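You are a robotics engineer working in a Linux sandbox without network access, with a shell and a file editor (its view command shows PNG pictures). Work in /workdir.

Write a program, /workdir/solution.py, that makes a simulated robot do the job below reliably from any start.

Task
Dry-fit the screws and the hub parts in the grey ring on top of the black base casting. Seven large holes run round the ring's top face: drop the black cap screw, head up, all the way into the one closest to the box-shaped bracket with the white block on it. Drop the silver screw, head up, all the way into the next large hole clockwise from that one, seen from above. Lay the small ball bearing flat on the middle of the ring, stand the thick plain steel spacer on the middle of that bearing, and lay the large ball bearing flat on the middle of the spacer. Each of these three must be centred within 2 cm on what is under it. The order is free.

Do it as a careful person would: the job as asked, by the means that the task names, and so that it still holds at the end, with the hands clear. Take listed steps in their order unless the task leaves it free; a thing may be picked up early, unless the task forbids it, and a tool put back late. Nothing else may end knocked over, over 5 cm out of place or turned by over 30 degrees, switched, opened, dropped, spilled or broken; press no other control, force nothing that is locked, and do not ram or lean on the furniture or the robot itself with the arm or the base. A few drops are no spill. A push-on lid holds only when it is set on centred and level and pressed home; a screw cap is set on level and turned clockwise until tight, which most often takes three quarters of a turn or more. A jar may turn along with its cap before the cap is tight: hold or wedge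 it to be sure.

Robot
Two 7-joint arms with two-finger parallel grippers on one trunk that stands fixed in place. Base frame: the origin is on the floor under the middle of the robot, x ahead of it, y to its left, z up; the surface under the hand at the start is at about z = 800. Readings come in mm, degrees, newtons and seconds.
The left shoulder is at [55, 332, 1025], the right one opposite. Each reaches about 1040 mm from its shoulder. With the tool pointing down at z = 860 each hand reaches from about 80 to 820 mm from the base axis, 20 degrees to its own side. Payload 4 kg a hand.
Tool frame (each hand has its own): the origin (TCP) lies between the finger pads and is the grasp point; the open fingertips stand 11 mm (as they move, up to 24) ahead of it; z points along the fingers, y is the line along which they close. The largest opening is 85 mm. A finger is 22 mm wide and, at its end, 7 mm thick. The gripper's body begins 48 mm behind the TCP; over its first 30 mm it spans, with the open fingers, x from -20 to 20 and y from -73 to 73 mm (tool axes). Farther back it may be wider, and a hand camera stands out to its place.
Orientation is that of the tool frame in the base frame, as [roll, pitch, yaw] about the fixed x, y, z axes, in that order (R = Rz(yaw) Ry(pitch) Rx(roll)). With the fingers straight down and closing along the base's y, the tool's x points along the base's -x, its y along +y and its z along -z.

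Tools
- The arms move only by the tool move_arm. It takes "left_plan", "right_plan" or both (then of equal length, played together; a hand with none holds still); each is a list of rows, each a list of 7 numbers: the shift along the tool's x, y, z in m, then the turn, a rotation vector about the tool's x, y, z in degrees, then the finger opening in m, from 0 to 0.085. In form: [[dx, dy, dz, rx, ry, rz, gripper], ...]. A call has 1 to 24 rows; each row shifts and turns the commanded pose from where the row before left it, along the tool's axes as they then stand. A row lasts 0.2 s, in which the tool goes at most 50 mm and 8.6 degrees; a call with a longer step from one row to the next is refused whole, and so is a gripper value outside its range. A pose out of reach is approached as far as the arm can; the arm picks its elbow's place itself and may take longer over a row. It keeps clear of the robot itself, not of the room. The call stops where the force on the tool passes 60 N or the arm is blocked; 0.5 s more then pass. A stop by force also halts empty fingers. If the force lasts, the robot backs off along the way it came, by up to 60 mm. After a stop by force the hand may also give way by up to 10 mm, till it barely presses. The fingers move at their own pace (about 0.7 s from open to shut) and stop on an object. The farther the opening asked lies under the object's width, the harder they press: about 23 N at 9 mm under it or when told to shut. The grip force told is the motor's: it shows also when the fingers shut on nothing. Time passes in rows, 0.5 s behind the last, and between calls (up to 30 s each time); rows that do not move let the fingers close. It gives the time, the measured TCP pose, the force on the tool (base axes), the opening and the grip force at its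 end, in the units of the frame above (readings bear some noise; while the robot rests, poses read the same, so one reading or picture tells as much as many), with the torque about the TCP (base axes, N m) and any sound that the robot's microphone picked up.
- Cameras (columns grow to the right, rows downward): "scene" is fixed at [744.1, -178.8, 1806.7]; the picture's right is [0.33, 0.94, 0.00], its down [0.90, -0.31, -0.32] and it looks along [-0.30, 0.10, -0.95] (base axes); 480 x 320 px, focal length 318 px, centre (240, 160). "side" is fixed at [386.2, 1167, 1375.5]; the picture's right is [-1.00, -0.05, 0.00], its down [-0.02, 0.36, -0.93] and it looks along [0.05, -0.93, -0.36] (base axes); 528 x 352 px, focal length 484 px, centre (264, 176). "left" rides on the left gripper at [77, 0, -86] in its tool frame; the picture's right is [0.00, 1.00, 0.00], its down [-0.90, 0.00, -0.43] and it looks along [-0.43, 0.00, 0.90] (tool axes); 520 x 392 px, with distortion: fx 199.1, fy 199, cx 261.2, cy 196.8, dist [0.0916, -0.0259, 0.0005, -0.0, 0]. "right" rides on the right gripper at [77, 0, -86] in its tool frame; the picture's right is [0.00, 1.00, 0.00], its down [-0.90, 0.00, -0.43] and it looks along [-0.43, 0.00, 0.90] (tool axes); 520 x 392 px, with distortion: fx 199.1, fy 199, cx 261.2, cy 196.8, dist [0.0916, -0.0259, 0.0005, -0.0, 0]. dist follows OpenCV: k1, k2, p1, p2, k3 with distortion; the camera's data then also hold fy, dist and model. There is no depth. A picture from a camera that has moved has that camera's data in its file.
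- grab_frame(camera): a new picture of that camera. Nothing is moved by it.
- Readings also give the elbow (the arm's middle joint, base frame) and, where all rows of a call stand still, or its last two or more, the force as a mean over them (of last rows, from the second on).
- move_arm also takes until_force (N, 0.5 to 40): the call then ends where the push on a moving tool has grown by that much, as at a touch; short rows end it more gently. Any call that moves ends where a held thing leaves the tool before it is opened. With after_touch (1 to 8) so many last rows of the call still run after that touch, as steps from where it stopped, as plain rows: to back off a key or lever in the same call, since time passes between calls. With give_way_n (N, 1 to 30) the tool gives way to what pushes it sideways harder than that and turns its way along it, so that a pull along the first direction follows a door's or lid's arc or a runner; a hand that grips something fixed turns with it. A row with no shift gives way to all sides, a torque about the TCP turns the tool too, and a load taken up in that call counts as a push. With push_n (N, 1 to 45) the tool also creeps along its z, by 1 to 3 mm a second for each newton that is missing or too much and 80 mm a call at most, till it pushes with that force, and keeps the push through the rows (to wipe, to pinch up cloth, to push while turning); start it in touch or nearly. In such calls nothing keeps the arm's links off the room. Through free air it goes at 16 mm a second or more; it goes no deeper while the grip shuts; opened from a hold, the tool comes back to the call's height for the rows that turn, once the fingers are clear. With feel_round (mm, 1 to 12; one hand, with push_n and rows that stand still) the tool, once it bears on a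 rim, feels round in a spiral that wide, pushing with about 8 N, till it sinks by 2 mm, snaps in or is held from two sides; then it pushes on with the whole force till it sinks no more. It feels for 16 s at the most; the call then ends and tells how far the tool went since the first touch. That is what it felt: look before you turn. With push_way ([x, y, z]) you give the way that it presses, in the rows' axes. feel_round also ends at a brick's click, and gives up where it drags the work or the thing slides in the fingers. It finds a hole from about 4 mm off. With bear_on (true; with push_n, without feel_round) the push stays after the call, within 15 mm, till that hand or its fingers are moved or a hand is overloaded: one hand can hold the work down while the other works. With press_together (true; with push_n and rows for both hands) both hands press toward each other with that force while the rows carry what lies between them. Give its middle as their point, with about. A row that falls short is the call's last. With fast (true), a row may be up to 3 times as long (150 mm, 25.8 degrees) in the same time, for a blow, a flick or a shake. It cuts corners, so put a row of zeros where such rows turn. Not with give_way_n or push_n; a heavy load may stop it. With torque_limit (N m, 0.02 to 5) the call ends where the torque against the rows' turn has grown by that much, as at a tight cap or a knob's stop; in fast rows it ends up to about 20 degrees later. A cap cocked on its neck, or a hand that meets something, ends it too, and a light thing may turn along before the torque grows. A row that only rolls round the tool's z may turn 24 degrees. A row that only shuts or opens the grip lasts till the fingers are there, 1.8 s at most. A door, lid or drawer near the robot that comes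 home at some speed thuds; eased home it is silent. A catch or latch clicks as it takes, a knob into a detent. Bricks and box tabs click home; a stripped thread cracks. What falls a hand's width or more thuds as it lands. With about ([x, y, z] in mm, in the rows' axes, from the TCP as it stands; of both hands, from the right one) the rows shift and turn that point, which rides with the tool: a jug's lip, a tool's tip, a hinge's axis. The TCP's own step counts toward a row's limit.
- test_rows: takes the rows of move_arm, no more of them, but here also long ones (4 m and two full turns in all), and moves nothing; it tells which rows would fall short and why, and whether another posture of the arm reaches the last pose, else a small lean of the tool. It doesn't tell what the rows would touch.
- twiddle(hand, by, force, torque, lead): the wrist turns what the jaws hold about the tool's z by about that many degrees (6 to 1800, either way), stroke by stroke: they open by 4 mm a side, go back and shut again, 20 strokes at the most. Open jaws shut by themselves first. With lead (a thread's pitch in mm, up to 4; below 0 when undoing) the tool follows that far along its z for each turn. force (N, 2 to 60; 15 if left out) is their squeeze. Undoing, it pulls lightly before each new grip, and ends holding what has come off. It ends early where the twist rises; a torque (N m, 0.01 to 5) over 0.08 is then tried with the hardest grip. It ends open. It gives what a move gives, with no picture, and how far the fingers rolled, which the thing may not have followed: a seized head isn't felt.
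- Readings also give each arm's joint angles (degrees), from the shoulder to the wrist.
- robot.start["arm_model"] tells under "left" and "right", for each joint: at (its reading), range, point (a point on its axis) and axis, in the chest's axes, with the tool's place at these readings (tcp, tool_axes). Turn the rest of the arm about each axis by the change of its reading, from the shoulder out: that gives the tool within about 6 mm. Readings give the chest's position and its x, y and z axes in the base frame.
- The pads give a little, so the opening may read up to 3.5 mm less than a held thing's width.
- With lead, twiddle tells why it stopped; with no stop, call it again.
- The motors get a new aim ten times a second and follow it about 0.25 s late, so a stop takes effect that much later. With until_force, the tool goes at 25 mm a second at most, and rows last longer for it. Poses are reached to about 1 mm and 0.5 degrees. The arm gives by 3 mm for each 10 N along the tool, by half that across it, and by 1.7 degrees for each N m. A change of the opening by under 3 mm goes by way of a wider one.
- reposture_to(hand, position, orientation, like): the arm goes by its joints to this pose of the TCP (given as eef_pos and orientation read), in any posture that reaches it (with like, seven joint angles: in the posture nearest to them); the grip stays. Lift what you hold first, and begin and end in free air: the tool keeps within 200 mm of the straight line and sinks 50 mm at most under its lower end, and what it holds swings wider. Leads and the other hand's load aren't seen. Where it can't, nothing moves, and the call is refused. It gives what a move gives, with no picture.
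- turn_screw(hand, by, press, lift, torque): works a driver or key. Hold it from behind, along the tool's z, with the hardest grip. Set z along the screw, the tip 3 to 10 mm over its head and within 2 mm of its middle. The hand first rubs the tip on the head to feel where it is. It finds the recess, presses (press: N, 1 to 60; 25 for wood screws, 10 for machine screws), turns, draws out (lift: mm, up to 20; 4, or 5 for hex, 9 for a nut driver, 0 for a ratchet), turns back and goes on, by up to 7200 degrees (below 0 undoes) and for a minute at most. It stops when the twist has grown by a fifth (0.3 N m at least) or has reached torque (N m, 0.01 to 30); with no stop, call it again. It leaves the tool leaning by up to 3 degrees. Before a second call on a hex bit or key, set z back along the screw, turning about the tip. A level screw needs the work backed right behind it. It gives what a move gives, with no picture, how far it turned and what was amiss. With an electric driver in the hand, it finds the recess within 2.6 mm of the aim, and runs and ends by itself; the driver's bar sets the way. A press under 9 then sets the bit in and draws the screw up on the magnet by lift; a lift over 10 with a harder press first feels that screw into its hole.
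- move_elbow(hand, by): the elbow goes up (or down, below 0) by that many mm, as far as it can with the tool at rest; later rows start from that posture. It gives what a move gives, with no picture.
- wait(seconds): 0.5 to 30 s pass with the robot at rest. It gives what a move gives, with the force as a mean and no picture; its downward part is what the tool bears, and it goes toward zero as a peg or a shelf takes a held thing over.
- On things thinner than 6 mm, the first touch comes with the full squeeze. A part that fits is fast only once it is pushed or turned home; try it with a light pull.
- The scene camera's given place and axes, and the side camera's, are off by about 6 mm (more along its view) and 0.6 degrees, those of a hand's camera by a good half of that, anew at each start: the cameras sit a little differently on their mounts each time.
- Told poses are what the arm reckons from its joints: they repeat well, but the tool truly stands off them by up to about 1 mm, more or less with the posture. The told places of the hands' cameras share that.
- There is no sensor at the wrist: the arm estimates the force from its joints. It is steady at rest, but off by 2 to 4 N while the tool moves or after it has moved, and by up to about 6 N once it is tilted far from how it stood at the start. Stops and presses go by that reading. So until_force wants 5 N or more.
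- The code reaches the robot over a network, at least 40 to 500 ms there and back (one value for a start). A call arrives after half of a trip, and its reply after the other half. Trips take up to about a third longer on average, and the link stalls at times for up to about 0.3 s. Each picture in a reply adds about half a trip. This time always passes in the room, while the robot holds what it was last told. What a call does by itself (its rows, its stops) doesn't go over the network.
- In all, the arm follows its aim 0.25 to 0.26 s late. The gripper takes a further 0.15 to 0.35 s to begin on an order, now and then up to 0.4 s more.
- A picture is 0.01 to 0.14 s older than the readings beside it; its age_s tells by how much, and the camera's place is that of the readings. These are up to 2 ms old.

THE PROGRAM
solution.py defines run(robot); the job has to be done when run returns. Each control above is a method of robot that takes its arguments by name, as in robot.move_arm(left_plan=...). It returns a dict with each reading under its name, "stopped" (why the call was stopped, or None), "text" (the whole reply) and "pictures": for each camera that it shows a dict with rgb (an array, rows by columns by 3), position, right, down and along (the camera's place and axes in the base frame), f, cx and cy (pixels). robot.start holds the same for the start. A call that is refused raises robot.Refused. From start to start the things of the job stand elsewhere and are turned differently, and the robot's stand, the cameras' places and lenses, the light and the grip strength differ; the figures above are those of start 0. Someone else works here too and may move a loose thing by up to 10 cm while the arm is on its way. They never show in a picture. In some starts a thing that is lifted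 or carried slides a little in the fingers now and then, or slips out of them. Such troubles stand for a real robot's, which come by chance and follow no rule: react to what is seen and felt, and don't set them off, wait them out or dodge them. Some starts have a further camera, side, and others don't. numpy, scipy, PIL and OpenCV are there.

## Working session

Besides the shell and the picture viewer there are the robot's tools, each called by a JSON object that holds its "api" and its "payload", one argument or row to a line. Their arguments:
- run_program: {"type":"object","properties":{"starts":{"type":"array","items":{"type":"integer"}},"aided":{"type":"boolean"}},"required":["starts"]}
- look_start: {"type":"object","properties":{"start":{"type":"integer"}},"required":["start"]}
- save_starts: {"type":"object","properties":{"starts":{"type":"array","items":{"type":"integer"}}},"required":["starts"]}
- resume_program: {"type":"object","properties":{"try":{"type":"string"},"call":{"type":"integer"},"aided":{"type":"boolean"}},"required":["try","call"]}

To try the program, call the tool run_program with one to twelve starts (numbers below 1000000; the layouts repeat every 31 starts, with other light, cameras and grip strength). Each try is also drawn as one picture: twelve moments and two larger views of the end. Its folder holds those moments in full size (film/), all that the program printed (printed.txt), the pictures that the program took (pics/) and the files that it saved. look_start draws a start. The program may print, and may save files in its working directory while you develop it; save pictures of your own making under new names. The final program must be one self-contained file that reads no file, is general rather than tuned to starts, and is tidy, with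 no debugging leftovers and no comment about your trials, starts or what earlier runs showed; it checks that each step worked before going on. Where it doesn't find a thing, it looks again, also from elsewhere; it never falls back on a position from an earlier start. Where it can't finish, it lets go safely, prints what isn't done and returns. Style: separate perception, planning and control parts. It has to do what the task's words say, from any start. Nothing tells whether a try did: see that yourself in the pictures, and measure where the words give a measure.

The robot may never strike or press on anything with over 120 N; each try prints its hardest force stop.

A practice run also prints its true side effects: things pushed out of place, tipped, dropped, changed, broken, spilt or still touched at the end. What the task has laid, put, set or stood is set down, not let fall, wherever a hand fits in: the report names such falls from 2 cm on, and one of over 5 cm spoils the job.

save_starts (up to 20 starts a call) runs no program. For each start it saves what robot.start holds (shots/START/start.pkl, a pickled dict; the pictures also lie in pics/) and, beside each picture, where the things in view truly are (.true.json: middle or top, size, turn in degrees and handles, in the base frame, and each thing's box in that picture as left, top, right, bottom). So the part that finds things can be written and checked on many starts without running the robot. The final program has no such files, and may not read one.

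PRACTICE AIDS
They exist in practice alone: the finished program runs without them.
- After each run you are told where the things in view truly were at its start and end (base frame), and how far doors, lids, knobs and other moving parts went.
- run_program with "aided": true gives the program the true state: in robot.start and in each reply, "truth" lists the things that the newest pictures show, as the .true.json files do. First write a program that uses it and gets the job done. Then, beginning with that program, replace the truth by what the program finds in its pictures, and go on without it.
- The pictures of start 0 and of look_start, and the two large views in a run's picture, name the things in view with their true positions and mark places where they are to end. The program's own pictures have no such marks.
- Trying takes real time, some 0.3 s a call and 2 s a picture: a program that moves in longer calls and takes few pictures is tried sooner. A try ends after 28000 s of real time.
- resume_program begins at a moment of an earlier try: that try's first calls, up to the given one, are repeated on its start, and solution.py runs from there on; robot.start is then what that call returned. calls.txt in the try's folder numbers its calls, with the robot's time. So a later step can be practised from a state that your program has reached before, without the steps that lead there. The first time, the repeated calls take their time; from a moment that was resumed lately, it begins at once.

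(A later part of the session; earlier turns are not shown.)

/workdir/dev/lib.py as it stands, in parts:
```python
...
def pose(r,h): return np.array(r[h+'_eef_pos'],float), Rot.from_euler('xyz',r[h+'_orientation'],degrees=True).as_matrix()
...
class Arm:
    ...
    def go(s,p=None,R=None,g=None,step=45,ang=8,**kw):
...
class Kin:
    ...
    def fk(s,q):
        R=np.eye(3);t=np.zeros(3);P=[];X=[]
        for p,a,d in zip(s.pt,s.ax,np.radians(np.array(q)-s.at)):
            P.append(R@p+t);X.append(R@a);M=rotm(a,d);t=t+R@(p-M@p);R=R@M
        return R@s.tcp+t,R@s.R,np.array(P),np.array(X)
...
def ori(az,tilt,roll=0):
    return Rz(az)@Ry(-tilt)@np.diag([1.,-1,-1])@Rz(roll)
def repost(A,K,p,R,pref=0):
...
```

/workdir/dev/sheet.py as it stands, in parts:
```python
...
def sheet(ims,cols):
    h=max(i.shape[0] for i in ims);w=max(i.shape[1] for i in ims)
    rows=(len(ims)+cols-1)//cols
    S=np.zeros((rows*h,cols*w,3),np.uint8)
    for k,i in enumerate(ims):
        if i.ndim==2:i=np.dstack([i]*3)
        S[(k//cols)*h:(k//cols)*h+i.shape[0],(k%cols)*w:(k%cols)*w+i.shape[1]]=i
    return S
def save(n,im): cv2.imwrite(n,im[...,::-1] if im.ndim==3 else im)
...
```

View /workdir/dev/z.png

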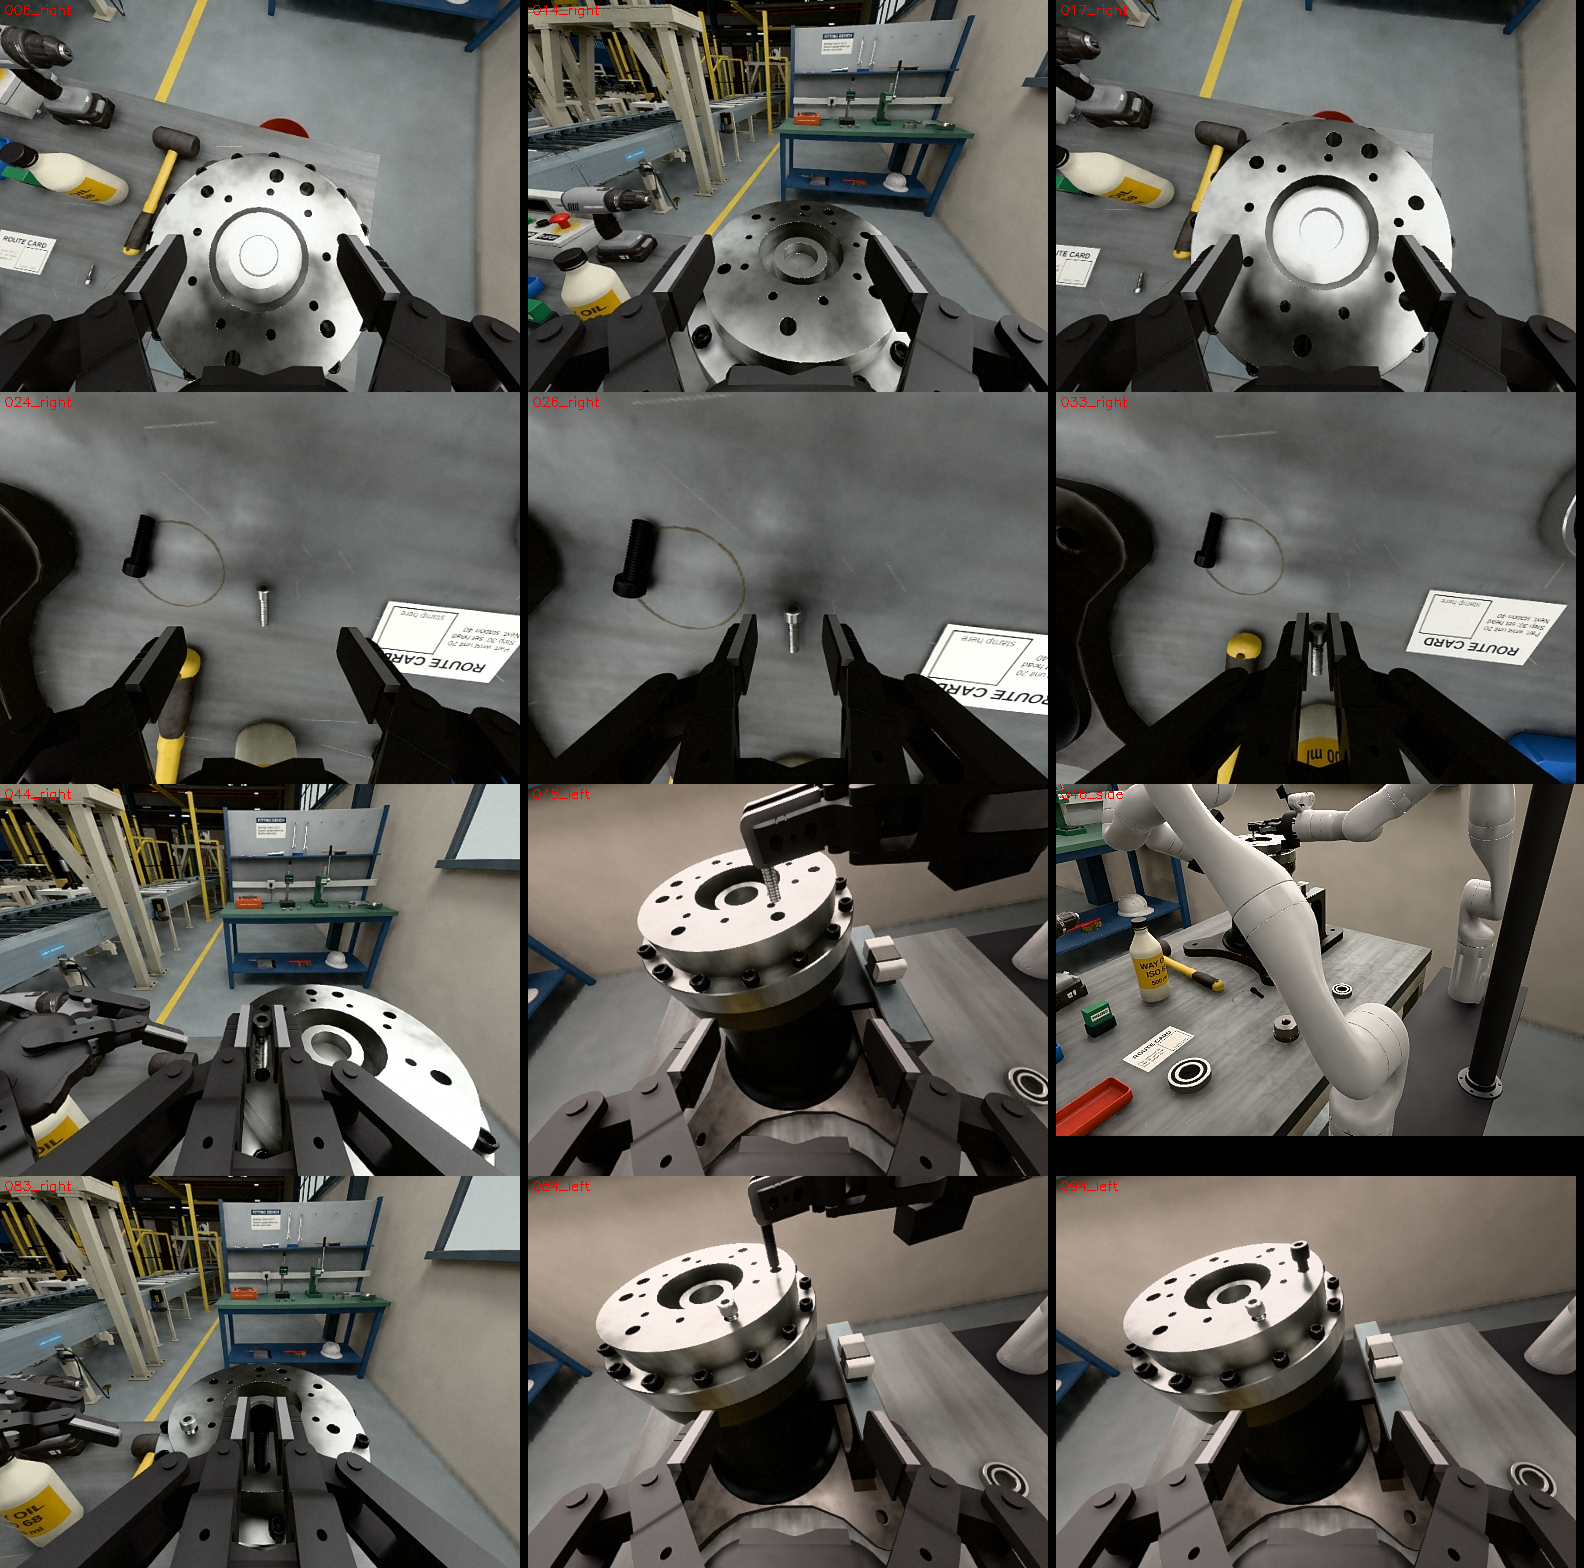

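View /workdir/dev/z2.png

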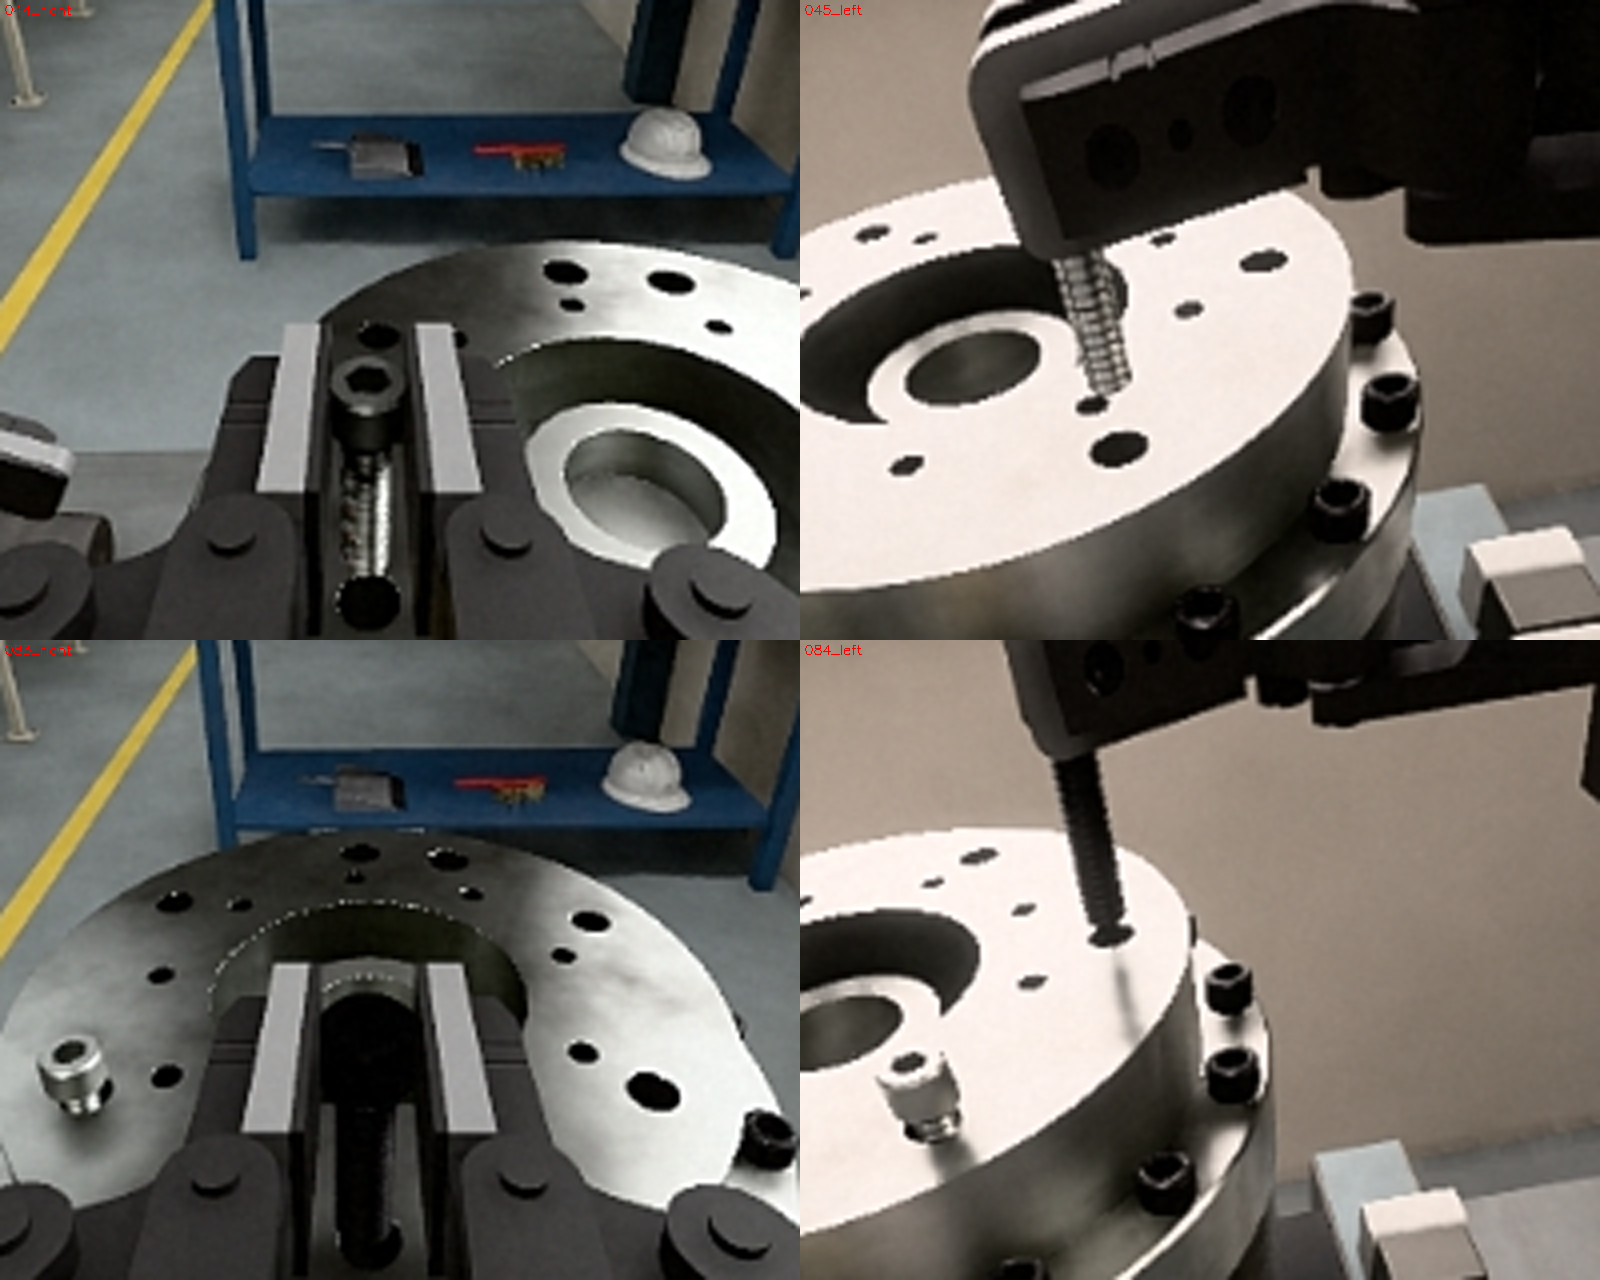

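```bash
cd /workdir; cat > dev/cam.py <<'E'
import numpy as np,cv2
from scipy.spatial.transform import Rotation as Rot
class Cam:
    def __init__(s,p):
        s.rgb=p['rgb'];s.c=np.array(p['position'],float)
        s.R=Rot.from_matrix(np.array([p['right'],p['down'],p['along']]).T).as_matrix()
        s.K=np.array([[p['f'],0,p['cx']],[0,p.get('fy',p['f']),p['cy']],[0,0,1.]]);s.d=np.array(p.get('dist',np.zeros(5)),float)
    def proj(s,P):
        q=(np.asarray(P,float)-s.c)@s.R;z=np.maximum(q[...,2],1e-3);x=q[...,0]/z;y=q[...,1]/z
        r2=np.minimum(x*x+y*y,3);k1,k2,p1,p2,k3=s.d;g=1+r2*(k1+r2*(k2+r2*k3))
        xd=x*g+2*p1*x*y+p2*(r2+2*x*x);yd=y*g+p1*(r2+2*y*y)+2*p2*x*y
        return np.stack([s.K[0,0]*xd+s.K[0,2],s.K[1,1]*yd+s.K[1,2]],-1)
    def top(s,c,z,half,res):
        g=np.arange(-half,half+1e-6,res);X,Y=np.meshgrid(c[0]+g,c[1]+g,indexing='ij')
        uv=s.proj(np.stack([X,Y,np.full_like(X,z)],-1)).astype(np.float32)
        return cv2.remap(s.rgb,uv[...,0],uv[...,1],cv2.INTER_CUBIC)
E
python3 - <<'E'
import sys,pickle;sys.path.insert(0,'dev')
from lib import *;from cam import *;from sheet import *
np.set_printoptions(precision=2)
log=pickle.load(open('runs/004_start3/log.pkl','rb'))
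st=pickle.load(open('shots/3/start.pkl','rb'));K={h:Kin(st,h) for h in ['left','right']}
for i,(h,p,rl,ll,tr) in enumerate(log):
    r=rl if rl['time']>ll['time'] else ll
    t,R=pose(r,h);C=Cam(p)
    pk,Rk,_,_=K[h].fk(r[h+'_joint angles'])
    print(i,h,R.T@(C.c-t),Rot.from_matrix(R.T@C.R).as_euler('xyz',degrees=True),'fk',Rk.T@(C.c-pk),Rot.from_matrix(Rk.T@C.R).as_euler('xyz',degrees=True),p['age_s'])
ims=[Cam(log[i][1]).top([670,-200],1134,125,0.4) for i in [0,1,2,3,4,11]]
save('dev/z.png',sheet(ims,3))
E
```

```text
0 right [ 77.44  -0.09 -86.09] [-25.43  -0.    90.07] fk [ 77.17  -0.26 -85.53] [-25.53  -0.03  90.07] 0.042
1 right [ 77.45   0.39 -85.5 ] [-25.47   0.02  90.06] fk [ 76.84   0.74 -85.45] [-25.53   0.02  90.11] 0.032
2 right [ 77.65  -0.47 -85.75] [-25.49   0.02  90.07] fk [ 77.68  -0.3  -85.63] [-25.53  -0.02  90.14] 0.042
3 right [ 77.12  -0.6  -85.31] [-25.46  -0.03  90.04] fk [ 76.44  -1.21 -84.98] [-25.55  -0.02  89.97] 0.018
4 right [ 77.43  -0.14 -85.68] [-25.47  -0.09  90.04] fk [ 77.56  -0.79 -85.64] [-25.54  -0.08  90.08] 0.039
5 right [ 75.54  -0.23 -86.17] [-25.52   0.01  90.22] fk [ 75.19  -0.4  -86.5 ] [-25.57   0.01  90.26] 0.022
6 right [ 76.28   0.17 -86.4 ] [-25.54   0.1   90.08] fk [ 75.91  -0.29 -85.81] [-25.49   0.    90.02] 0.022
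7 right [ 75.87   0.07 -86.2 ] [-25.5    0.08  90.02] fk [ 75.57   0.12 -85.65] [-25.47   0.06  90.1 ] 0.036
8 right [ 75.87   0.35 -86.1 ] [-25.5    0.02  90.1 ] fk [ 75.84   0.27 -86.45] [-25.46   0.09  90.08] 0.042
9 right [ 76.61   0.03 -86.3 ] [-25.5    0.07  90.05] fk [ 76.65  -0.02 -86.55] [-25.56   0.06  90.05] 0.022
10 right [ 77.3    0.13 -85.88] [-25.49  -0.03  90.32] fk [ 77.75   0.47 -85.76] [-25.53  -0.1   90.37] 0.026
11 left [ 76.96   0.06 -85.3 ] [-25.56   0.1   90.02] fk [ 76.63   0.16 -85.45] [-25.55   0.11  90.01] 0.043
12 right [ 76.96  -0.4  -85.42] [-25.46   0.03  90.05] fk [ 77.18   0.1  -84.97] [-25.46   0.09  90.09] 0.015
13 left [ 76.83   0.08 -85.12] [-25.57   0.11  90.03] fk [ 76.58   0.17 -85.32] [-25.56   0.12  90.01] 0.044
14 right [ 76.72  -0.44 -85.24] [-25.51   0.03  90.04] fk [ 76.62  -1.   -85.27] [-25.48  -0.03  90.07] 0.015
15 left [ 76.88   0.22 -85.25] [-25.57   0.01  90.03] fk [ 77.41  -0.04 -85.75] [-25.59  -0.02  90.1 ] 0.034
16 right [ 77.01  -0.39 -85.27] [-25.53   0.02  90.06] fk [ 76.79  -0.26 -85.11] [-25.47   0.06  90.05] 0.048
17 right [ 77.11  -0.38 -85.58] [-25.4    0.16  90.12] fk [ 76.96  -0.85 -85.38] [-25.38   0.09  90.1 ] 0.023
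18 left [ 77.02   0.3  -85.2 ] [-25.57   0.01  90.02] fk [ 77.24   0.14 -85.48] [-25.52   0.01  89.98] 0.042
19 right [ 77.85  -0.16 -85.74] [-25.44  -0.08  89.96] fk [ 77.48  -0.73 -85.77] [-25.41  -0.05  89.9 ] 0.031
20 right [ 77.15  -0.51 -86.13] [-25.45  -0.07  90.01] fk [ 77.76   0.2  -85.68] [-25.53  -0.04  90.13] 0.034
21 right [ 77.35  -0.21 -86.44] [-25.47  -0.04  90.04] fk [ 77.57  -0.16 -86.26] [-25.56  -0.1   90.07] 0.019
22 right [ 77.45  -0.11 -86.54] [-25.46  -0.05  90.03] fk [ 77.82  -0.07 -86.68] [-25.46  -0.07  90.02] 0.022
23 right [ 77.35  -0.31 -86.04] [-25.43  -0.05  90.03] fk [ 77.78  -0.59 -86.77] [-25.43  -0.11  90.07] 0.042
24 right [ 77.68   0.14 -85.96] [-25.43   0.04  90.11] fk [ 77.87   0.04 -85.92] [-25.49  -0.01  90.17] 0.019
25 left [ 77.63   0.44 -84.89] [-25.5   -0.01  90.01] fk [ 77.45   0.43 -85.58] [-25.52   0.    90.02] 0.013
26 right [ 76.67   0.04 -85.03] [-25.48   0.13  90.1 ] fk [ 76.81  -0.55 -85.  ] [-25.48   0.05  90.14] 0.016
27 left [ 77.18   0.12 -85.35] [-25.54   0.08  90.03] fk [ 76.66  -0.53 -86.14] [-25.57  -0.04  90.05] 0.045
28 right [ 77.24  -0.44 -85.42] [-25.49   0.03  90.06] fk [ 77.37  -0.9  -85.36] [-25.46  -0.04  90.13] 0.025
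29 left [ 77.15   0.23 -85.22] [-25.53   0.1   90.03] fk [ 77.07   0.24 -85.12] [-25.48   0.08  89.97] 0.034
30 right [ 77.15  -0.23 -85.54] [-25.5    0.02  90.07] fk [ 76.75  -0.68 -85.6 ] [-25.53  -0.02  90.08] 0.034
31 right [ 77.13  -0.23 -85.28] [-25.44   0.05  90.09] fk [ 76.97  -0.64 -85.22] [-25.45  -0.01  90.12] 0.023
32 left [ 77.26   0.46 -85.26] [-25.54   0.    90.02] fk [ 77.9    0.43 -85.54] [-25.47   0.04  90.05] 0.042
```

View /workdir/dev/z.png

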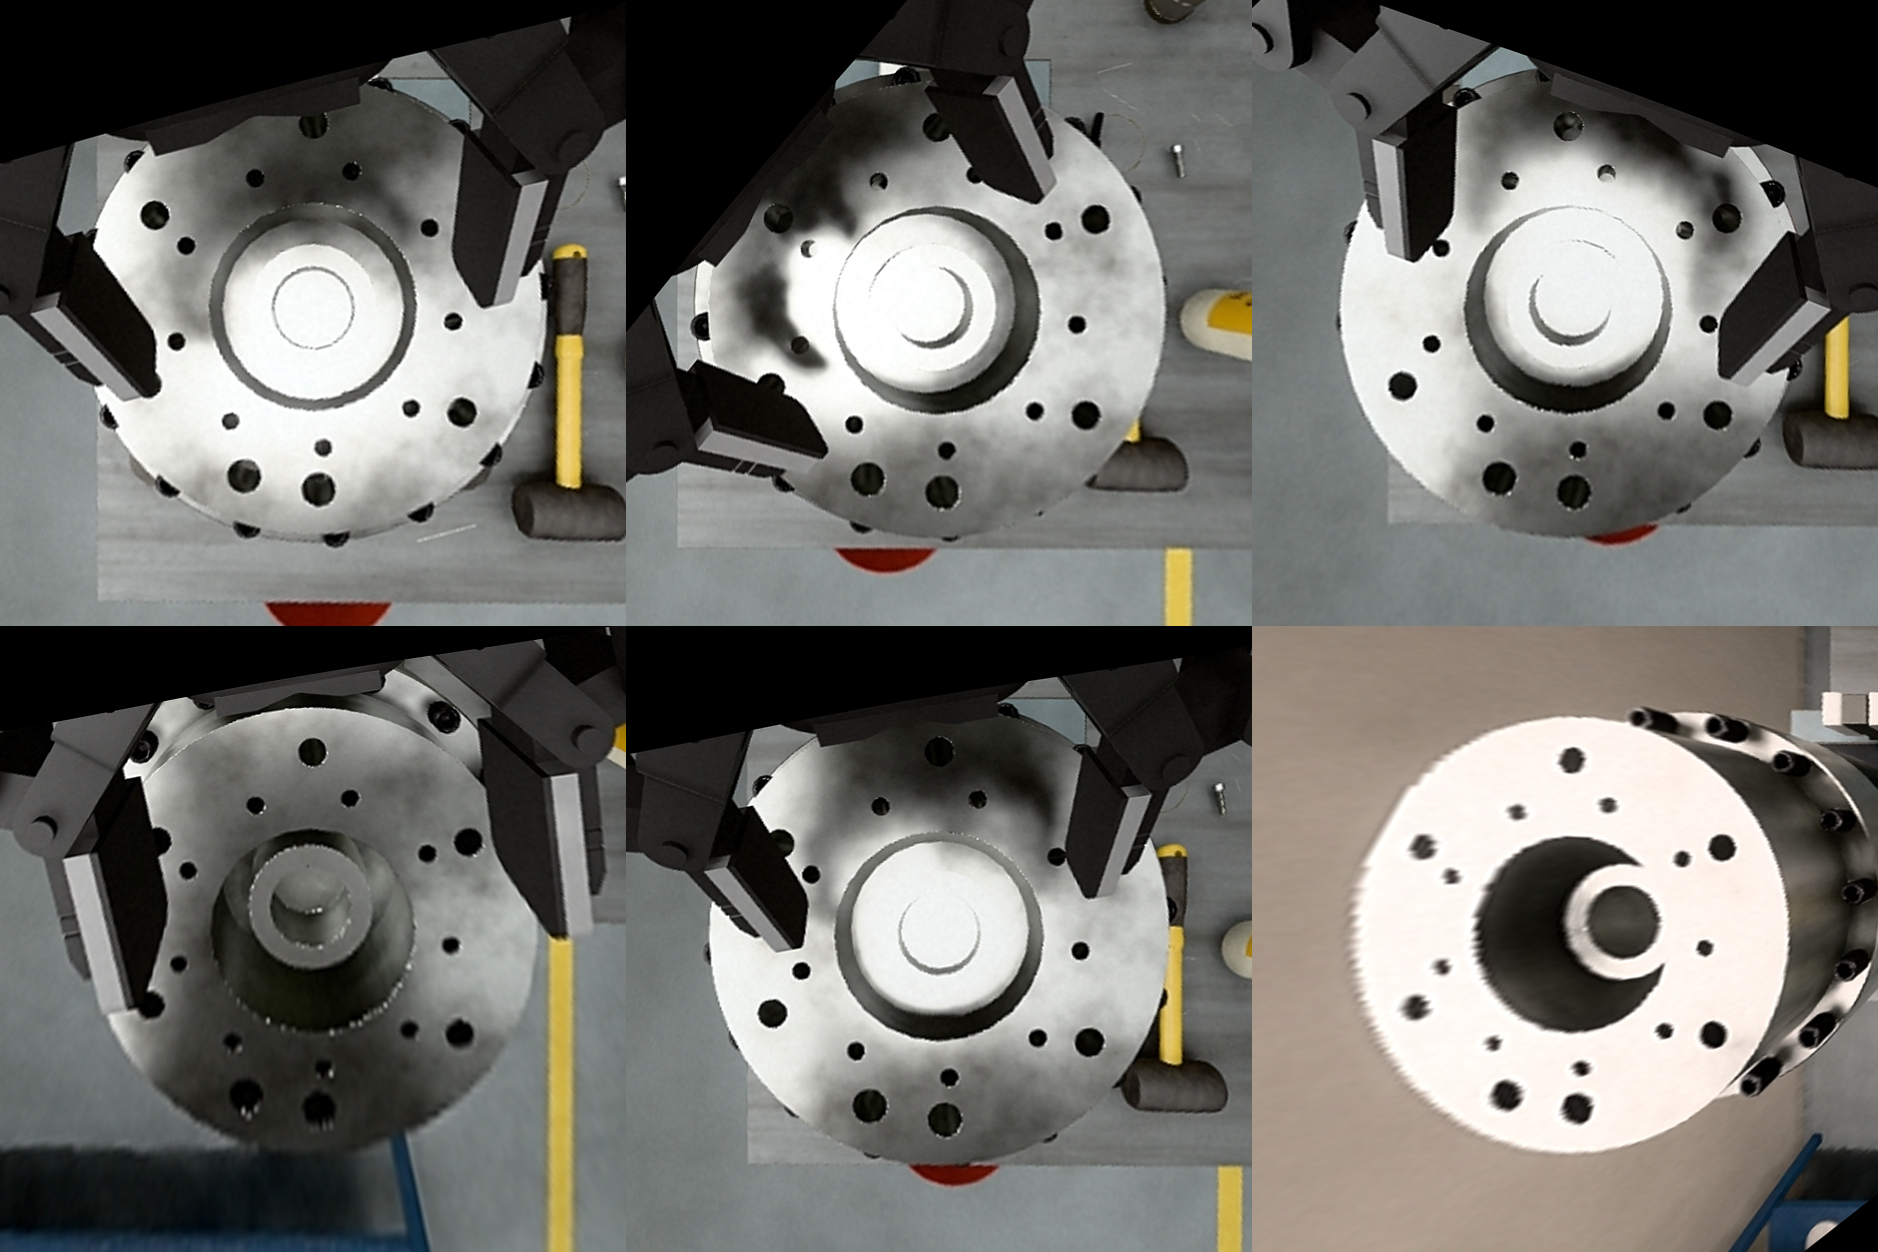

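```bash
cd /workdir; sed -i 's/        if r\[.stopped.\] or e>3 or a>2: s.p,s.R=pm,Rm;print(r\[.text.\])/        s.p,s.R=pm,Rm\n        if r["stopped"] or e>3 or a>2: print(r["text"].split("chest axes")[1][60:], [l for l in r["text"].split(chr(10)) if "reach" in l])/; /        else: s.p,s.R=p,R/d' dev/lib.py
cat dev/lib.py > solution.py; cat >> solution.py <<'E'
def tip(w): return 11+np.sqrt(57.15**2-(w/2-5.5)**2)-43.6
def run(robot):
    T={t['name']:t for t in robot.start['truth']}
    L=Arm(robot,'left');R=Arm(robot,'right');KL=Kin(robot.start,'left');KR=Kin(robot.start,'right')
    c=np.array(T['gear ring face']['top'])
    log=[]
    def grab(h):
        r=robot.grab_frame(camera=h)
        log.append((h,r['pictures'][h],{k:v for k,v in R.last.items()},{k:v for k,v in L.last.items()},r['truth']));pickle.dump(log,open('log.pkl','wb'))
        return {t['name']:t for t in r['truth']}
    r=repost(R,KR,[400,-280,1260],ori(15,55));grab('right')
    repost(L,KL,[350,520,1330],ori(20,55));grab('left')
    z=1134
    for n,d,h in [('small ball bearing',52,15),('large steel spacer',52,34),('large ball bearing',80,18)]:
        p=np.array(T[n]['centre']);az=np.degrees(np.arctan2(p[1]+330,p[0]-60));t=30
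        O=ori(az,t);s,co=np.sin(np.radians(t)),np.cos(np.radians(t))
        low=2 if h<20 else 12
        # TCP such that lowest finger corner is `low` above the table, and part's axis passes the pad centre line 9 mm behind tip
        hz=low+tip(d)*co+11*s
        back=(tip(d)-9)*s
        def tcp(xy,z0,az): return np.array([xy[0]-back*np.cos(np.radians(az)),xy[1]-back*np.sin(np.radians(az)),z0+hz])
        R.go([400,-50,1150],ori(40,30),g=85);grab('right')
        g=tcp(p,800,az)
        R.go(g+[0,0,120],O);grab('right')
        R.go(g+[0,0,40],O);grab('right')
        R.go(g,O,step=10)
        r=R.go(g=0);print(grab('right').get(n));print(r['right_grip_force'])
        R.go(g+[0,0,100],O,step=25)
        R.go([430,-100,1220],ori(25,t));print(grab('right').get(n));print(robot.wait(seconds=1)['right_ft_force'])
        O=ori(12,t);g=tcp(c,z,12)
        R.go(g+[0,0,40],O);print(grab('right').get(n))
        R.go(g+[0,0,8],O,step=10)
        R.go(g+[0,0,-20],O,step=2,until_force=7);print(grab('right').get(n));robot.grab_frame(camera='side')
        R.go(g=min(85,d+12));tt=grab('right').get(n);print(tt);z=tt['foot_top_z'][1]
        R.go(R.p+[0,0,50],step=15);print(grab('right').get(n))
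        R.go([430,-150,1250],ori(25,t))
    robot.grab_frame(camera='side')
E
```

```text
(no output)
```

{"api": "run_program", "payload": {
  "starts": [3],
  "aided": true
}}

```text
start 3: the program ran to its end; ended at 106 s after 77 calls; force stops 4, the hardest at 68 N; side effects: bearing large tipped; bearing large was dropped, not set down; picture: runs/005_start3/film.png
truly, at the start (base frame, mm): cap screw middle [498.0, 51.0, 806.0], turned -90.0 degrees; front ring hole top [600.0, -200.0, 1108.0], turned -90.0 degrees; zinc screw middle [532.0, 150.0, 805.0], turned -90.0 degrees; front left ring hole top [635.0, -139.0, 1108.0], turned -90.0 degrees; small ball bearing middle [315.0, -70.0, 807.0], turned 43.0 degrees; gear ring face top [670.0, -200.0, 1134.0], turned -90.0 degrees; large steel spacer middle [338.0, 140.0, 817.0], turned 113.0 degrees; large ball bearing middle [415.0, 347.0, 809.0], turned -148.0 degrees; route card middle [540.0, 320.0, 801.0], turned -86.0 degrees; base casting middle [667.0, -200.0, 967.0], turned -90.0 degrees; oil bottle cap middle [720.0, 190.0, 1003.0], turned -90.0 degrees; pin tray middle [493.0, 550.0, 812.0], turned -90.0 degrees; pre-inked stamp middle [700.0, 350.0, 834.0], turned -90.0 degrees; oil bottle middle [720.0, 190.0, 904.0], turned -90.0 degrees
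truly, at the end (base frame, mm): cap screw middle [498.0, 51.0, 806.0], turned -90.0 degrees; front ring hole top [600.0, -200.0, 1108.0], turned -90.0 degrees; zinc screw middle [532.0, 150.0, 805.0], turned -90.0 degrees; front left ring hole top [635.0, -139.0, 1108.0], turned -90.0 degrees; small ball bearing middle [315.0, -70.0, 807.0], turned 43.0 degrees; gear ring face top [670.0, -200.0, 1134.0], turned -90.0 degrees; large steel spacer middle [553.0, -135.0, 1005.0], turned 51.0 degrees; large ball bearing middle [654.0, 6.0, 809.0], turned -14.0 degrees; base casting middle [667.0, -200.0, 967.0], turned -90.0 degrees
: the force on the tool passed its limit at 60 N (the readings are from after the stop); the commanded pose is now the measured one [-6.0, 0.3, 1.8] 76.4 [-30.1, 37.2, -95.3, 83.3, 56.7, 77.1, -44.4] [] 96.2
, 1.0]]
stops so far: 3, the hardest at 64 N
stopped in row 7 (right hand): the force on the tool passed its limit at 60 N (the readings are from after the stop); the commanded pose is now the measured one []
{'name': 'large ball bearing', 'centre': [553.0, -151.0, 1130.0], 'size': [80.0, 76.0, 18.0], 'yaw': 162.0, 'tilt': 5, 'foot_top_z': [1117.0, 1143.0]}
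right go [ 668.1 -200.4 1050.7] -> [ 562.2 -147.3 1142.3] err 149.7 3.3 stopped in row 6 (right hand): the force on the tool passed its limit at 68 N (the readings are from after the stop); the commanded pose is now the measured one [-7.0, 1.0, 2.3] 76.4 [-29.5, 35.3, -92.9, 84.1, 56.5, 75.6, -45.6] [] 99.1
, 1.0]]
stops so far: 4, the hardest at 68 N
stopped in row 6 (right hand): the force on the tool passed its limit at 68 N (the readings are from after the stop); the commanded pose is now the measured one []
right go [ 668.1 -200.4 1022.7] -> [ 562.  -147.4 1142.1] err 168.3 3.4 stopped in row 4 (right hand): the force on the tool changed by as much as was asked; the commanded pose now lies on the row's line, as far along as the tool got [-2.3, 0.2, -1.3] 76.4 [-29.4, 34.9, -92.6, 84.2, 56.4, 75.4, -45.5] [] 100.5
so far: 4, the hardest at 68 N
stopped in row 4 (right hand): the force on the tool changed by as much as was asked; the commanded pose now lies on the row's line, as far along as the tool got []
{'name': 'large ball bearing', 'centre': [553.0, -150.0, 1124.0], 'size': [80.0, 76.0, 18.0], 'yaw': 159.0, 'tilt': 19, 'foot_top_z': [1098.0, 1151.0]}
right go [ 562.  -147.4 1142.1] -> [ 561.  -148.7 1140.6] err 2.2 0.7 None [-2.2, -0.9, -0.8] 85.1 [-29.7, 35.1, -92.7, 84.2, 56.0, 75.4, -45.7] [] 102.1
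{'name': 'large ball bearing', 'centre': [635.0, 7.0, 832.0], 'size': [80.0, 76.0, 18.0], 'yaw': -39.0, 'tilt': 146, 'foot_top_z': [794.0, 871.0]}
right go [ 561.  -148.7 1190.6] -> [ 560.6 -148.8 1190.5] err 0.4 0.2 None [-1.9, -1.7, -1.3] 85.1 [-27.7, 33.3, -93.8, 75.3, 53.9, 82.2, -41.0] [] 103.8
{'name': 'large ball bearing', 'centre': [654.0, 6.0, 809.0], 'size': [80.0, 76.0, 18.0], 'yaw': -14.0, 'tilt': 180, 'foot_top_z': [800.0, 818.0]}
right go [ 430. -150. 1250.] -> [ 429.5 -149.4 1250.2] err 0.8 0.5 None [-2.0, -1.1, -0.6] 85.1 [-48.6, 27.8, -121.5, 81.9, 45.1, 88.0, -38.0] [] 105.5
```

```bash
cd /workdir; grep -vE "^, 1|so far|^stopped" runs/005_start3/printed.txt | cut -c1-250 | head -62
```

```text
ik [ -8.1 -30.6   0.7 111.4 -25.3  49.5  31.4] 2.656178416863234e-13
right repost [ 399.8 -280.4 1259.9] [-6.2, -30.6, 1.3, 111.4, -23.7, 49.0, 29.9] None 8.0
ik [-61.5 -25.6   0.9  96.5 -36.4  67.5  43.7] 4.843082449078833e-14
left repost [ 349.8  520.1 1329.6] [-60.9, -25.6, 1.0, 96.4, -35.7, 67.3, 43.1] None 18.8
right go [ 400.  -50. 1150.] -> [ 399.6  -49.1 1150.1] err 1.0 0.2 None [-1.5, -2.3, -0.6] 85.1 [-5.7, -3.7, -40.8, 97.6, -5.6, 55.3, 6.4] [] 20.9
right go [310.9 -74.2 945.5] -> [310.9 -74.8 945.8] err 0.7 0.3 None [-1.8, -2.6, 0.3] 85.1 [-1.4, -0.1, -45.1, 137.4, -5.4, 13.0, 6.8] [] 23.1
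right go [310.9 -74.2 865.5] -> [311.9 -71.9 866.6] err 2.8 0.3 None [-2.1, -0.6, 0.0] 85.1 [-8.8, 47.7, -86.3, 145.1, 101.5, 55.6, -102.9] [] 29.1
right go [310.9 -74.2 825.5] -> [312.4 -72.8 867.1] err 41.7 0.4 None [-1.6, -0.8, 0.7] 85.1 [-8.9, 47.6, -86.2, 145.1, 101.5, 55.6, -102.9] [] 30.2
 ['right hand out of reach, approached as far as the arm can: row 1 (row 1: joint 4 at its end (1 is at the shoulder); short by 10.0 mm and 0.0 degrees)']
right go [312.4 -72.8 867.1] -> [312.4 -72.8 867.1] err 0.0 0.0 None [-1.5, -0.7, 0.8] 0.0 [-8.9, 47.6, -86.2, 145.1, 101.5, 55.6, -102.9] [] 31.8
{'name': 'small ball bearing', 'centre': [315.0, -70.0, 807.0], 'size': [52.0, 49.0, 15.0], 'yaw': 43.0, 'tilt': 0, 'foot_top_z': [800.0, 815.0]}
18.8
right go [310.9 -74.2 925.5] -> [310.2 -73.4 925.4] err 1.1 0.2 None [-3.3, -1.5, -1.9] 0.0 [-20.7, 40.2, -99.7, 139.5, 83.1, 51.8, -86.1] [] 33.2
right go [ 430. -100. 1220.] -> [ 429.4  -99.7 1220.1] err 0.7 0.3 None [-2.9, -0.8, -0.6] 0.0 [-31.9, 32.0, -116.9, 84.3, 53.3, 89.8, -49.4] [] 35.5
{'name': 'small ball bearing', 'centre': [315.0, -70.0, 807.0], 'size': [52.0, 49.0, 15.0], 'yaw': 43.0, 'tilt': 0, 'foot_top_z': [800.0, 815.0]}
[-3.0, -0.7, -0.4]
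right go [ 664.3 -201.2 1199.5] -> [ 664.8 -201.8 1199.6] err 0.8 0.3 None [-2.4, -2.8, -0.8] 0.0 [-20.7, 45.0, -95.3, 57.4, 68.7, 91.1, -31.9] [] 39.2
{'name': 'small ball bearing', 'centre': [315.0, -70.0, 807.0], 'size': [52.0, 49.0, 15.0], 'yaw': 43.0, 'tilt': 0, 'foot_top_z': [800.0, 815.0]}
right go [ 664.3 -201.2 1167.5] -> [ 664.5 -201.5 1169.1] err 1.7 0.4 None [-3.6, -1.3, 0.6] 0.0 [-24.0, 46.2, -95.1, 64.9, 68.6, 86.1, -35.8] [] 40.8
right go [ 664.3 -201.2 1139.5] -> [ 664.6 -201.4 1150. ] err 10.5 0.3 stopped in row 13 (right hand): the force on the tool changed by as much as was asked; the commanded pose now lies on the row's line, as far along as the tool got [-2.1, -1.9, 0.5
d in row 13 (right hand): the force on the tool changed by as much as was asked; the commanded pose now lies on the row's line, as far along as the tool got []
{'name': 'small ball bearing', 'centre': [315.0, -70.0, 807.0], 'size': [52.0, 49.0, 15.0], 'yaw': 43.0, 'tilt': 0, 'foot_top_z': [800.0, 815.0]}
right go [ 664.6 -201.4 1150. ] -> [ 664.6 -201.1 1150.2] err 0.4 0.1 None [-1.5, -1.3, -0.2] 63.8 [-25.0, 47.4, -95.1, 68.2, 69.4, 84.2, -37.7] [] 46.1
{'name': 'small ball bearing', 'centre': [315.0, -70.0, 807.0], 'size': [52.0, 49.0, 15.0], 'yaw': 43.0, 'tilt': 0, 'foot_top_z': [800.0, 815.0]}
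right go [ 664.6 -201.1 1200.2] -> [ 664.6 -201.1 1200.3] err 0.1 0.1 None [-1.9, -1.9, -1.5] 63.8 [-21.3, 44.7, -95.2, 58.2, 68.1, 90.0, -32.3] [] 47.8
{'name': 'small ball bearing', 'centre': [315.0, -70.0, 807.0], 'size': [52.0, 49.0, 15.0], 'yaw': 43.0, 'tilt': 0, 'foot_top_z': [800.0, 815.0]}
right go [ 430. -150. 1250.] -> [ 430.  -148.7 1249.4] err 1.4 0.4 None [-2.1, -1.0, -1.1] 63.8 [-41.3, 32.3, -123.7, 81.4, 51.6, 93.9, -43.2] [] 50.1
right go [ 400.  -50. 1150.] -> [ 399.5  -50.4 1150.5] err 0.8 0.4 None [-0.7, -0.6, -0.1] 85.1 [-29.0, 35.9, -115.2, 97.1, 53.8, 77.5, -46.2] [] 51.7
right go [335.  134.9 955.5] -> [335.6 135.2 955.9] err 0.8 0.3 None [-1.4, -1.4, -1.1] 85.1 [11.5, 46.5, -81.1, 107.8, 77.1, 54.3, -62.8] [] 54.1
right go [335.  134.9 875.5] -> [335.4 135.5 875.2] err 0.7 0.2 None [-1.9, -2.5, -0.5] 85.1 [15.7, 52.4, -72.0, 113.7, 91.8, 49.0, -75.0] [] 55.4
right go [335.  134.9 835.5] -> [335.4 135.  835.7] err 0.5 0.2 None [-2.5, -1.7, 0.6] 85.1 [17.8, 56.1, -67.7, 115.7, 100.2, 47.9, -81.7] [] 57.1
right go [335.4 135.  835.7] -> [335.1 135.1 835.9] err 0.4 0.3 None [-0.9, -2.5, -0.1] 52.8 [18.0, 56.1, -67.6, 115.8, 100.3, 48.0, -82.2] [] 59.0
{'name': 'large steel spacer', 'centre': [338.0, 140.0, 817.0], 'size': [58.0, 58.0, 34.0], 'yaw': 113.0, 'tilt': 0, 'foot_top_z': [800.0, 834.0]}
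23.9
right go [335.  134.9 935.5] -> [334.8 133.7 935.5] err 1.3 0.3 None [-2.3, -1.1, -6.3] 52.8 [12.7, 46.9, -77.9, 109.6, 79.5, 51.8, -65.2] [] 60.6
right go [ 430. -100. 1220.] -> [ 429.9  -98.3 1220. ] err 1.7 0.5 None [-2.8, -1.1, -6.1] 52.8 [-33.9, 29.5, -115.0, 84.5, 50.8, 87.1, -47.3] [] 63.2
{'name': 'large steel spacer', 'centre': [435.0, -96.0, 1201.0], 'size': [58.0, 58.0, 34.0], 'yaw': 79.0, 'tilt': 1, 'foot_top_z': [1184.0, 1219.0]}
[-2.4, -1.1, -6.2]
right go [ 664.3 -201.2  890.5] -> [ 547.3 -143.2 1048.8] err 205.2 5.6 stopped in row 8 (right hand): the force on the tool passed its limit at 60 N (the readings are from after the stop); the commanded pose is now the measured one [-5.9, -3.2, -8.3
{'name': 'large steel spacer', 'centre': [552.0, -142.0, 1032.0], 'size': [58.0, 58.0, 34.0], 'yaw': 85.0, 'tilt': 48, 'foot_top_z': [991.0, 1073.0]}
right go [ 664.3 -201.2  858.5] -> [ 555.3 -140.2 1033.7] err 215.2 4.5 stopped in row 7 (right hand): the force on the tool passed its limit at 64 N (the readings are from after the stop); the commanded pose is now the measured one [-6.4, 1.7, -2.7]
 0.0001, 1.0]]
right go [ 664.3 -201.2  830.5] -> [ 555.3 -140.1 1033.7] err 238.6 4.4 stopped in row 3 (right hand): the force on the tool changed by as much as was asked; the commanded pose now lies on the row's line, as far along as the tool got [-5.8, -1.3, -4.
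{'name': 'large steel spacer', 'centre': [559.0, -140.0, 1020.0], 'size': [58.0, 58.0, 34.0], 'yaw': 85.0, 'tilt': 54, 'foot_top_z': [977.0, 1062.0]}
right go [ 555.3 -140.1 1033.7] -> [ 553.7 -137.8 1033.6] err 2.8 0.3 None [-3.7, 1.4, -2.5] 63.8 [-29.0, 41.5, -90.4, 103.3, 71.5, 64.1, -63.4] [] 73.0
{'name': 'large steel spacer', 'centre': [553.0, -133.0, 1005.0], 'size': [58.0, 58.0, 34.0], 'yaw': 51.0, 'tilt': 3, 'foot_top_z': [986.0, 1024.0]}
right go [ 553.7 -137.8 1083.6] -> [ 551.6 -139.5 1082.7] err 2.8 0.4 None [-12.7, -1.4, -5.8] 65.7 [-30.2, 39.1, -94.6, 97.0, 66.2, 69.6, -57.5] [] 74.6
{'name': 'large steel spacer', 'centre': [553.0, -135.0, 1005.0], 'size': [58.0, 58.0, 34.0], 'yaw': 51.0, 'tilt': 3, 'foot_top_z': [986.0, 1024.0]}
right go [ 430. -150. 1250.] -> [ 432.1 -151.  1250.4] err 2.4 1.1 None [-1.3, -2.0, -1.2] 63.8 [-44.7, 31.0, -123.5, 82.1, 49.7, 91.1, -40.6] [] 76.5
right go [ 400.  -50. 1150.] -> [ 399.7  -50.4 1150.1] err 0.5 0.3 None [-1.7, -2.3, 0.2] 84.7 [-30.7, 33.5, -113.5, 97.0, 51.3, 75.1, -44.6] [] 77.9
right go [414.1 345.2 938.7] -> [414.4 345.7 940.4] err 1.8 0.4 None [-2.5, -2.0, -1.9] 84.7 [38.2, 63.6, -69.5, 59.7, 73.3, 61.6, -34.4] [] 81.5
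right go [414.1 345.2 858.7] -> [412.5 346.2 857.4] err 2.3 0.3 None [-2.1, -1.9, -1.2] 84.7 [37.6, 69.0, -66.3, 65.7, 80.7, 54.7, -41.7] [] 83.5
right go [414.1 345.2 818.7] -> [414.2 345.  818.8] err 0.3 0.4 None [-1.9, -1.5, -1.3] 84.7 [37.9, 71.5, -63.6, 66.6, 82.4, 51.6, -43.4] [] 85.1
right go [414.2 345.  818.8] -> [414.  345.  819.1] err 0.4 0.0 None [-2.5, -0.7, -1.9] 77.5 [37.9, 71.4, -63.6, 66.7, 82.4, 51.5, -43.6] [] 86.8
{'name': 'large ball bearing', 'centre': [415.0, 347.0, 809.0], 'size': [80.0, 76.0, 18.0], 'yaw': -149.0, 'tilt': 0, 'foot_top_z': [800.0, 818.0]}
23.9
right go [414.1 345.2 918.7] -> [414.4 345.4 918.2] err 0.6 0.4 None [-1.4, -1.8, -2.9] 77.5 [37.7, 64.8, -68.6, 61.7, 74.8, 59.4, -36.3] [] 88.6
right go [ 430. -100. 1220.] -> [ 428.3 -100.1 1221. ] err 2.0 0.4 None [-2.3, -1.5, -3.7] 77.5 [-37.0, 26.9, -113.8, 84.5, 47.3, 84.7, -45.1] [] 91.7
{'name': 'large ball bearing', 'centre': [430.0, -100.0, 1210.0], 'size': [80.0, 76.0, 18.0], 'yaw': 173.0, 'tilt': 0, 'foot_top_z': [1201.0, 1220.0]}
[-2.3, -1.8, -4.5]
right go [ 668.1 -200.4 1082.7] -> [ 560.9 -148.3 1142.8] err 133.4 4.8 stopped in row 7 (right hand): the force on the tool passed its limit at 60 N (the readings are from after the stop); the commanded pose is now the measured one [-6.0, 0.3, 1.8] 
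{'name': 'large ball bearing', 'centre': [553.0, -151.0, 1130.0], 'size': [80.0, 76.0, 18.0], 'yaw': 162.0, 'tilt': 5, 'foot_top_z': [1117.0, 1143.0]}
```

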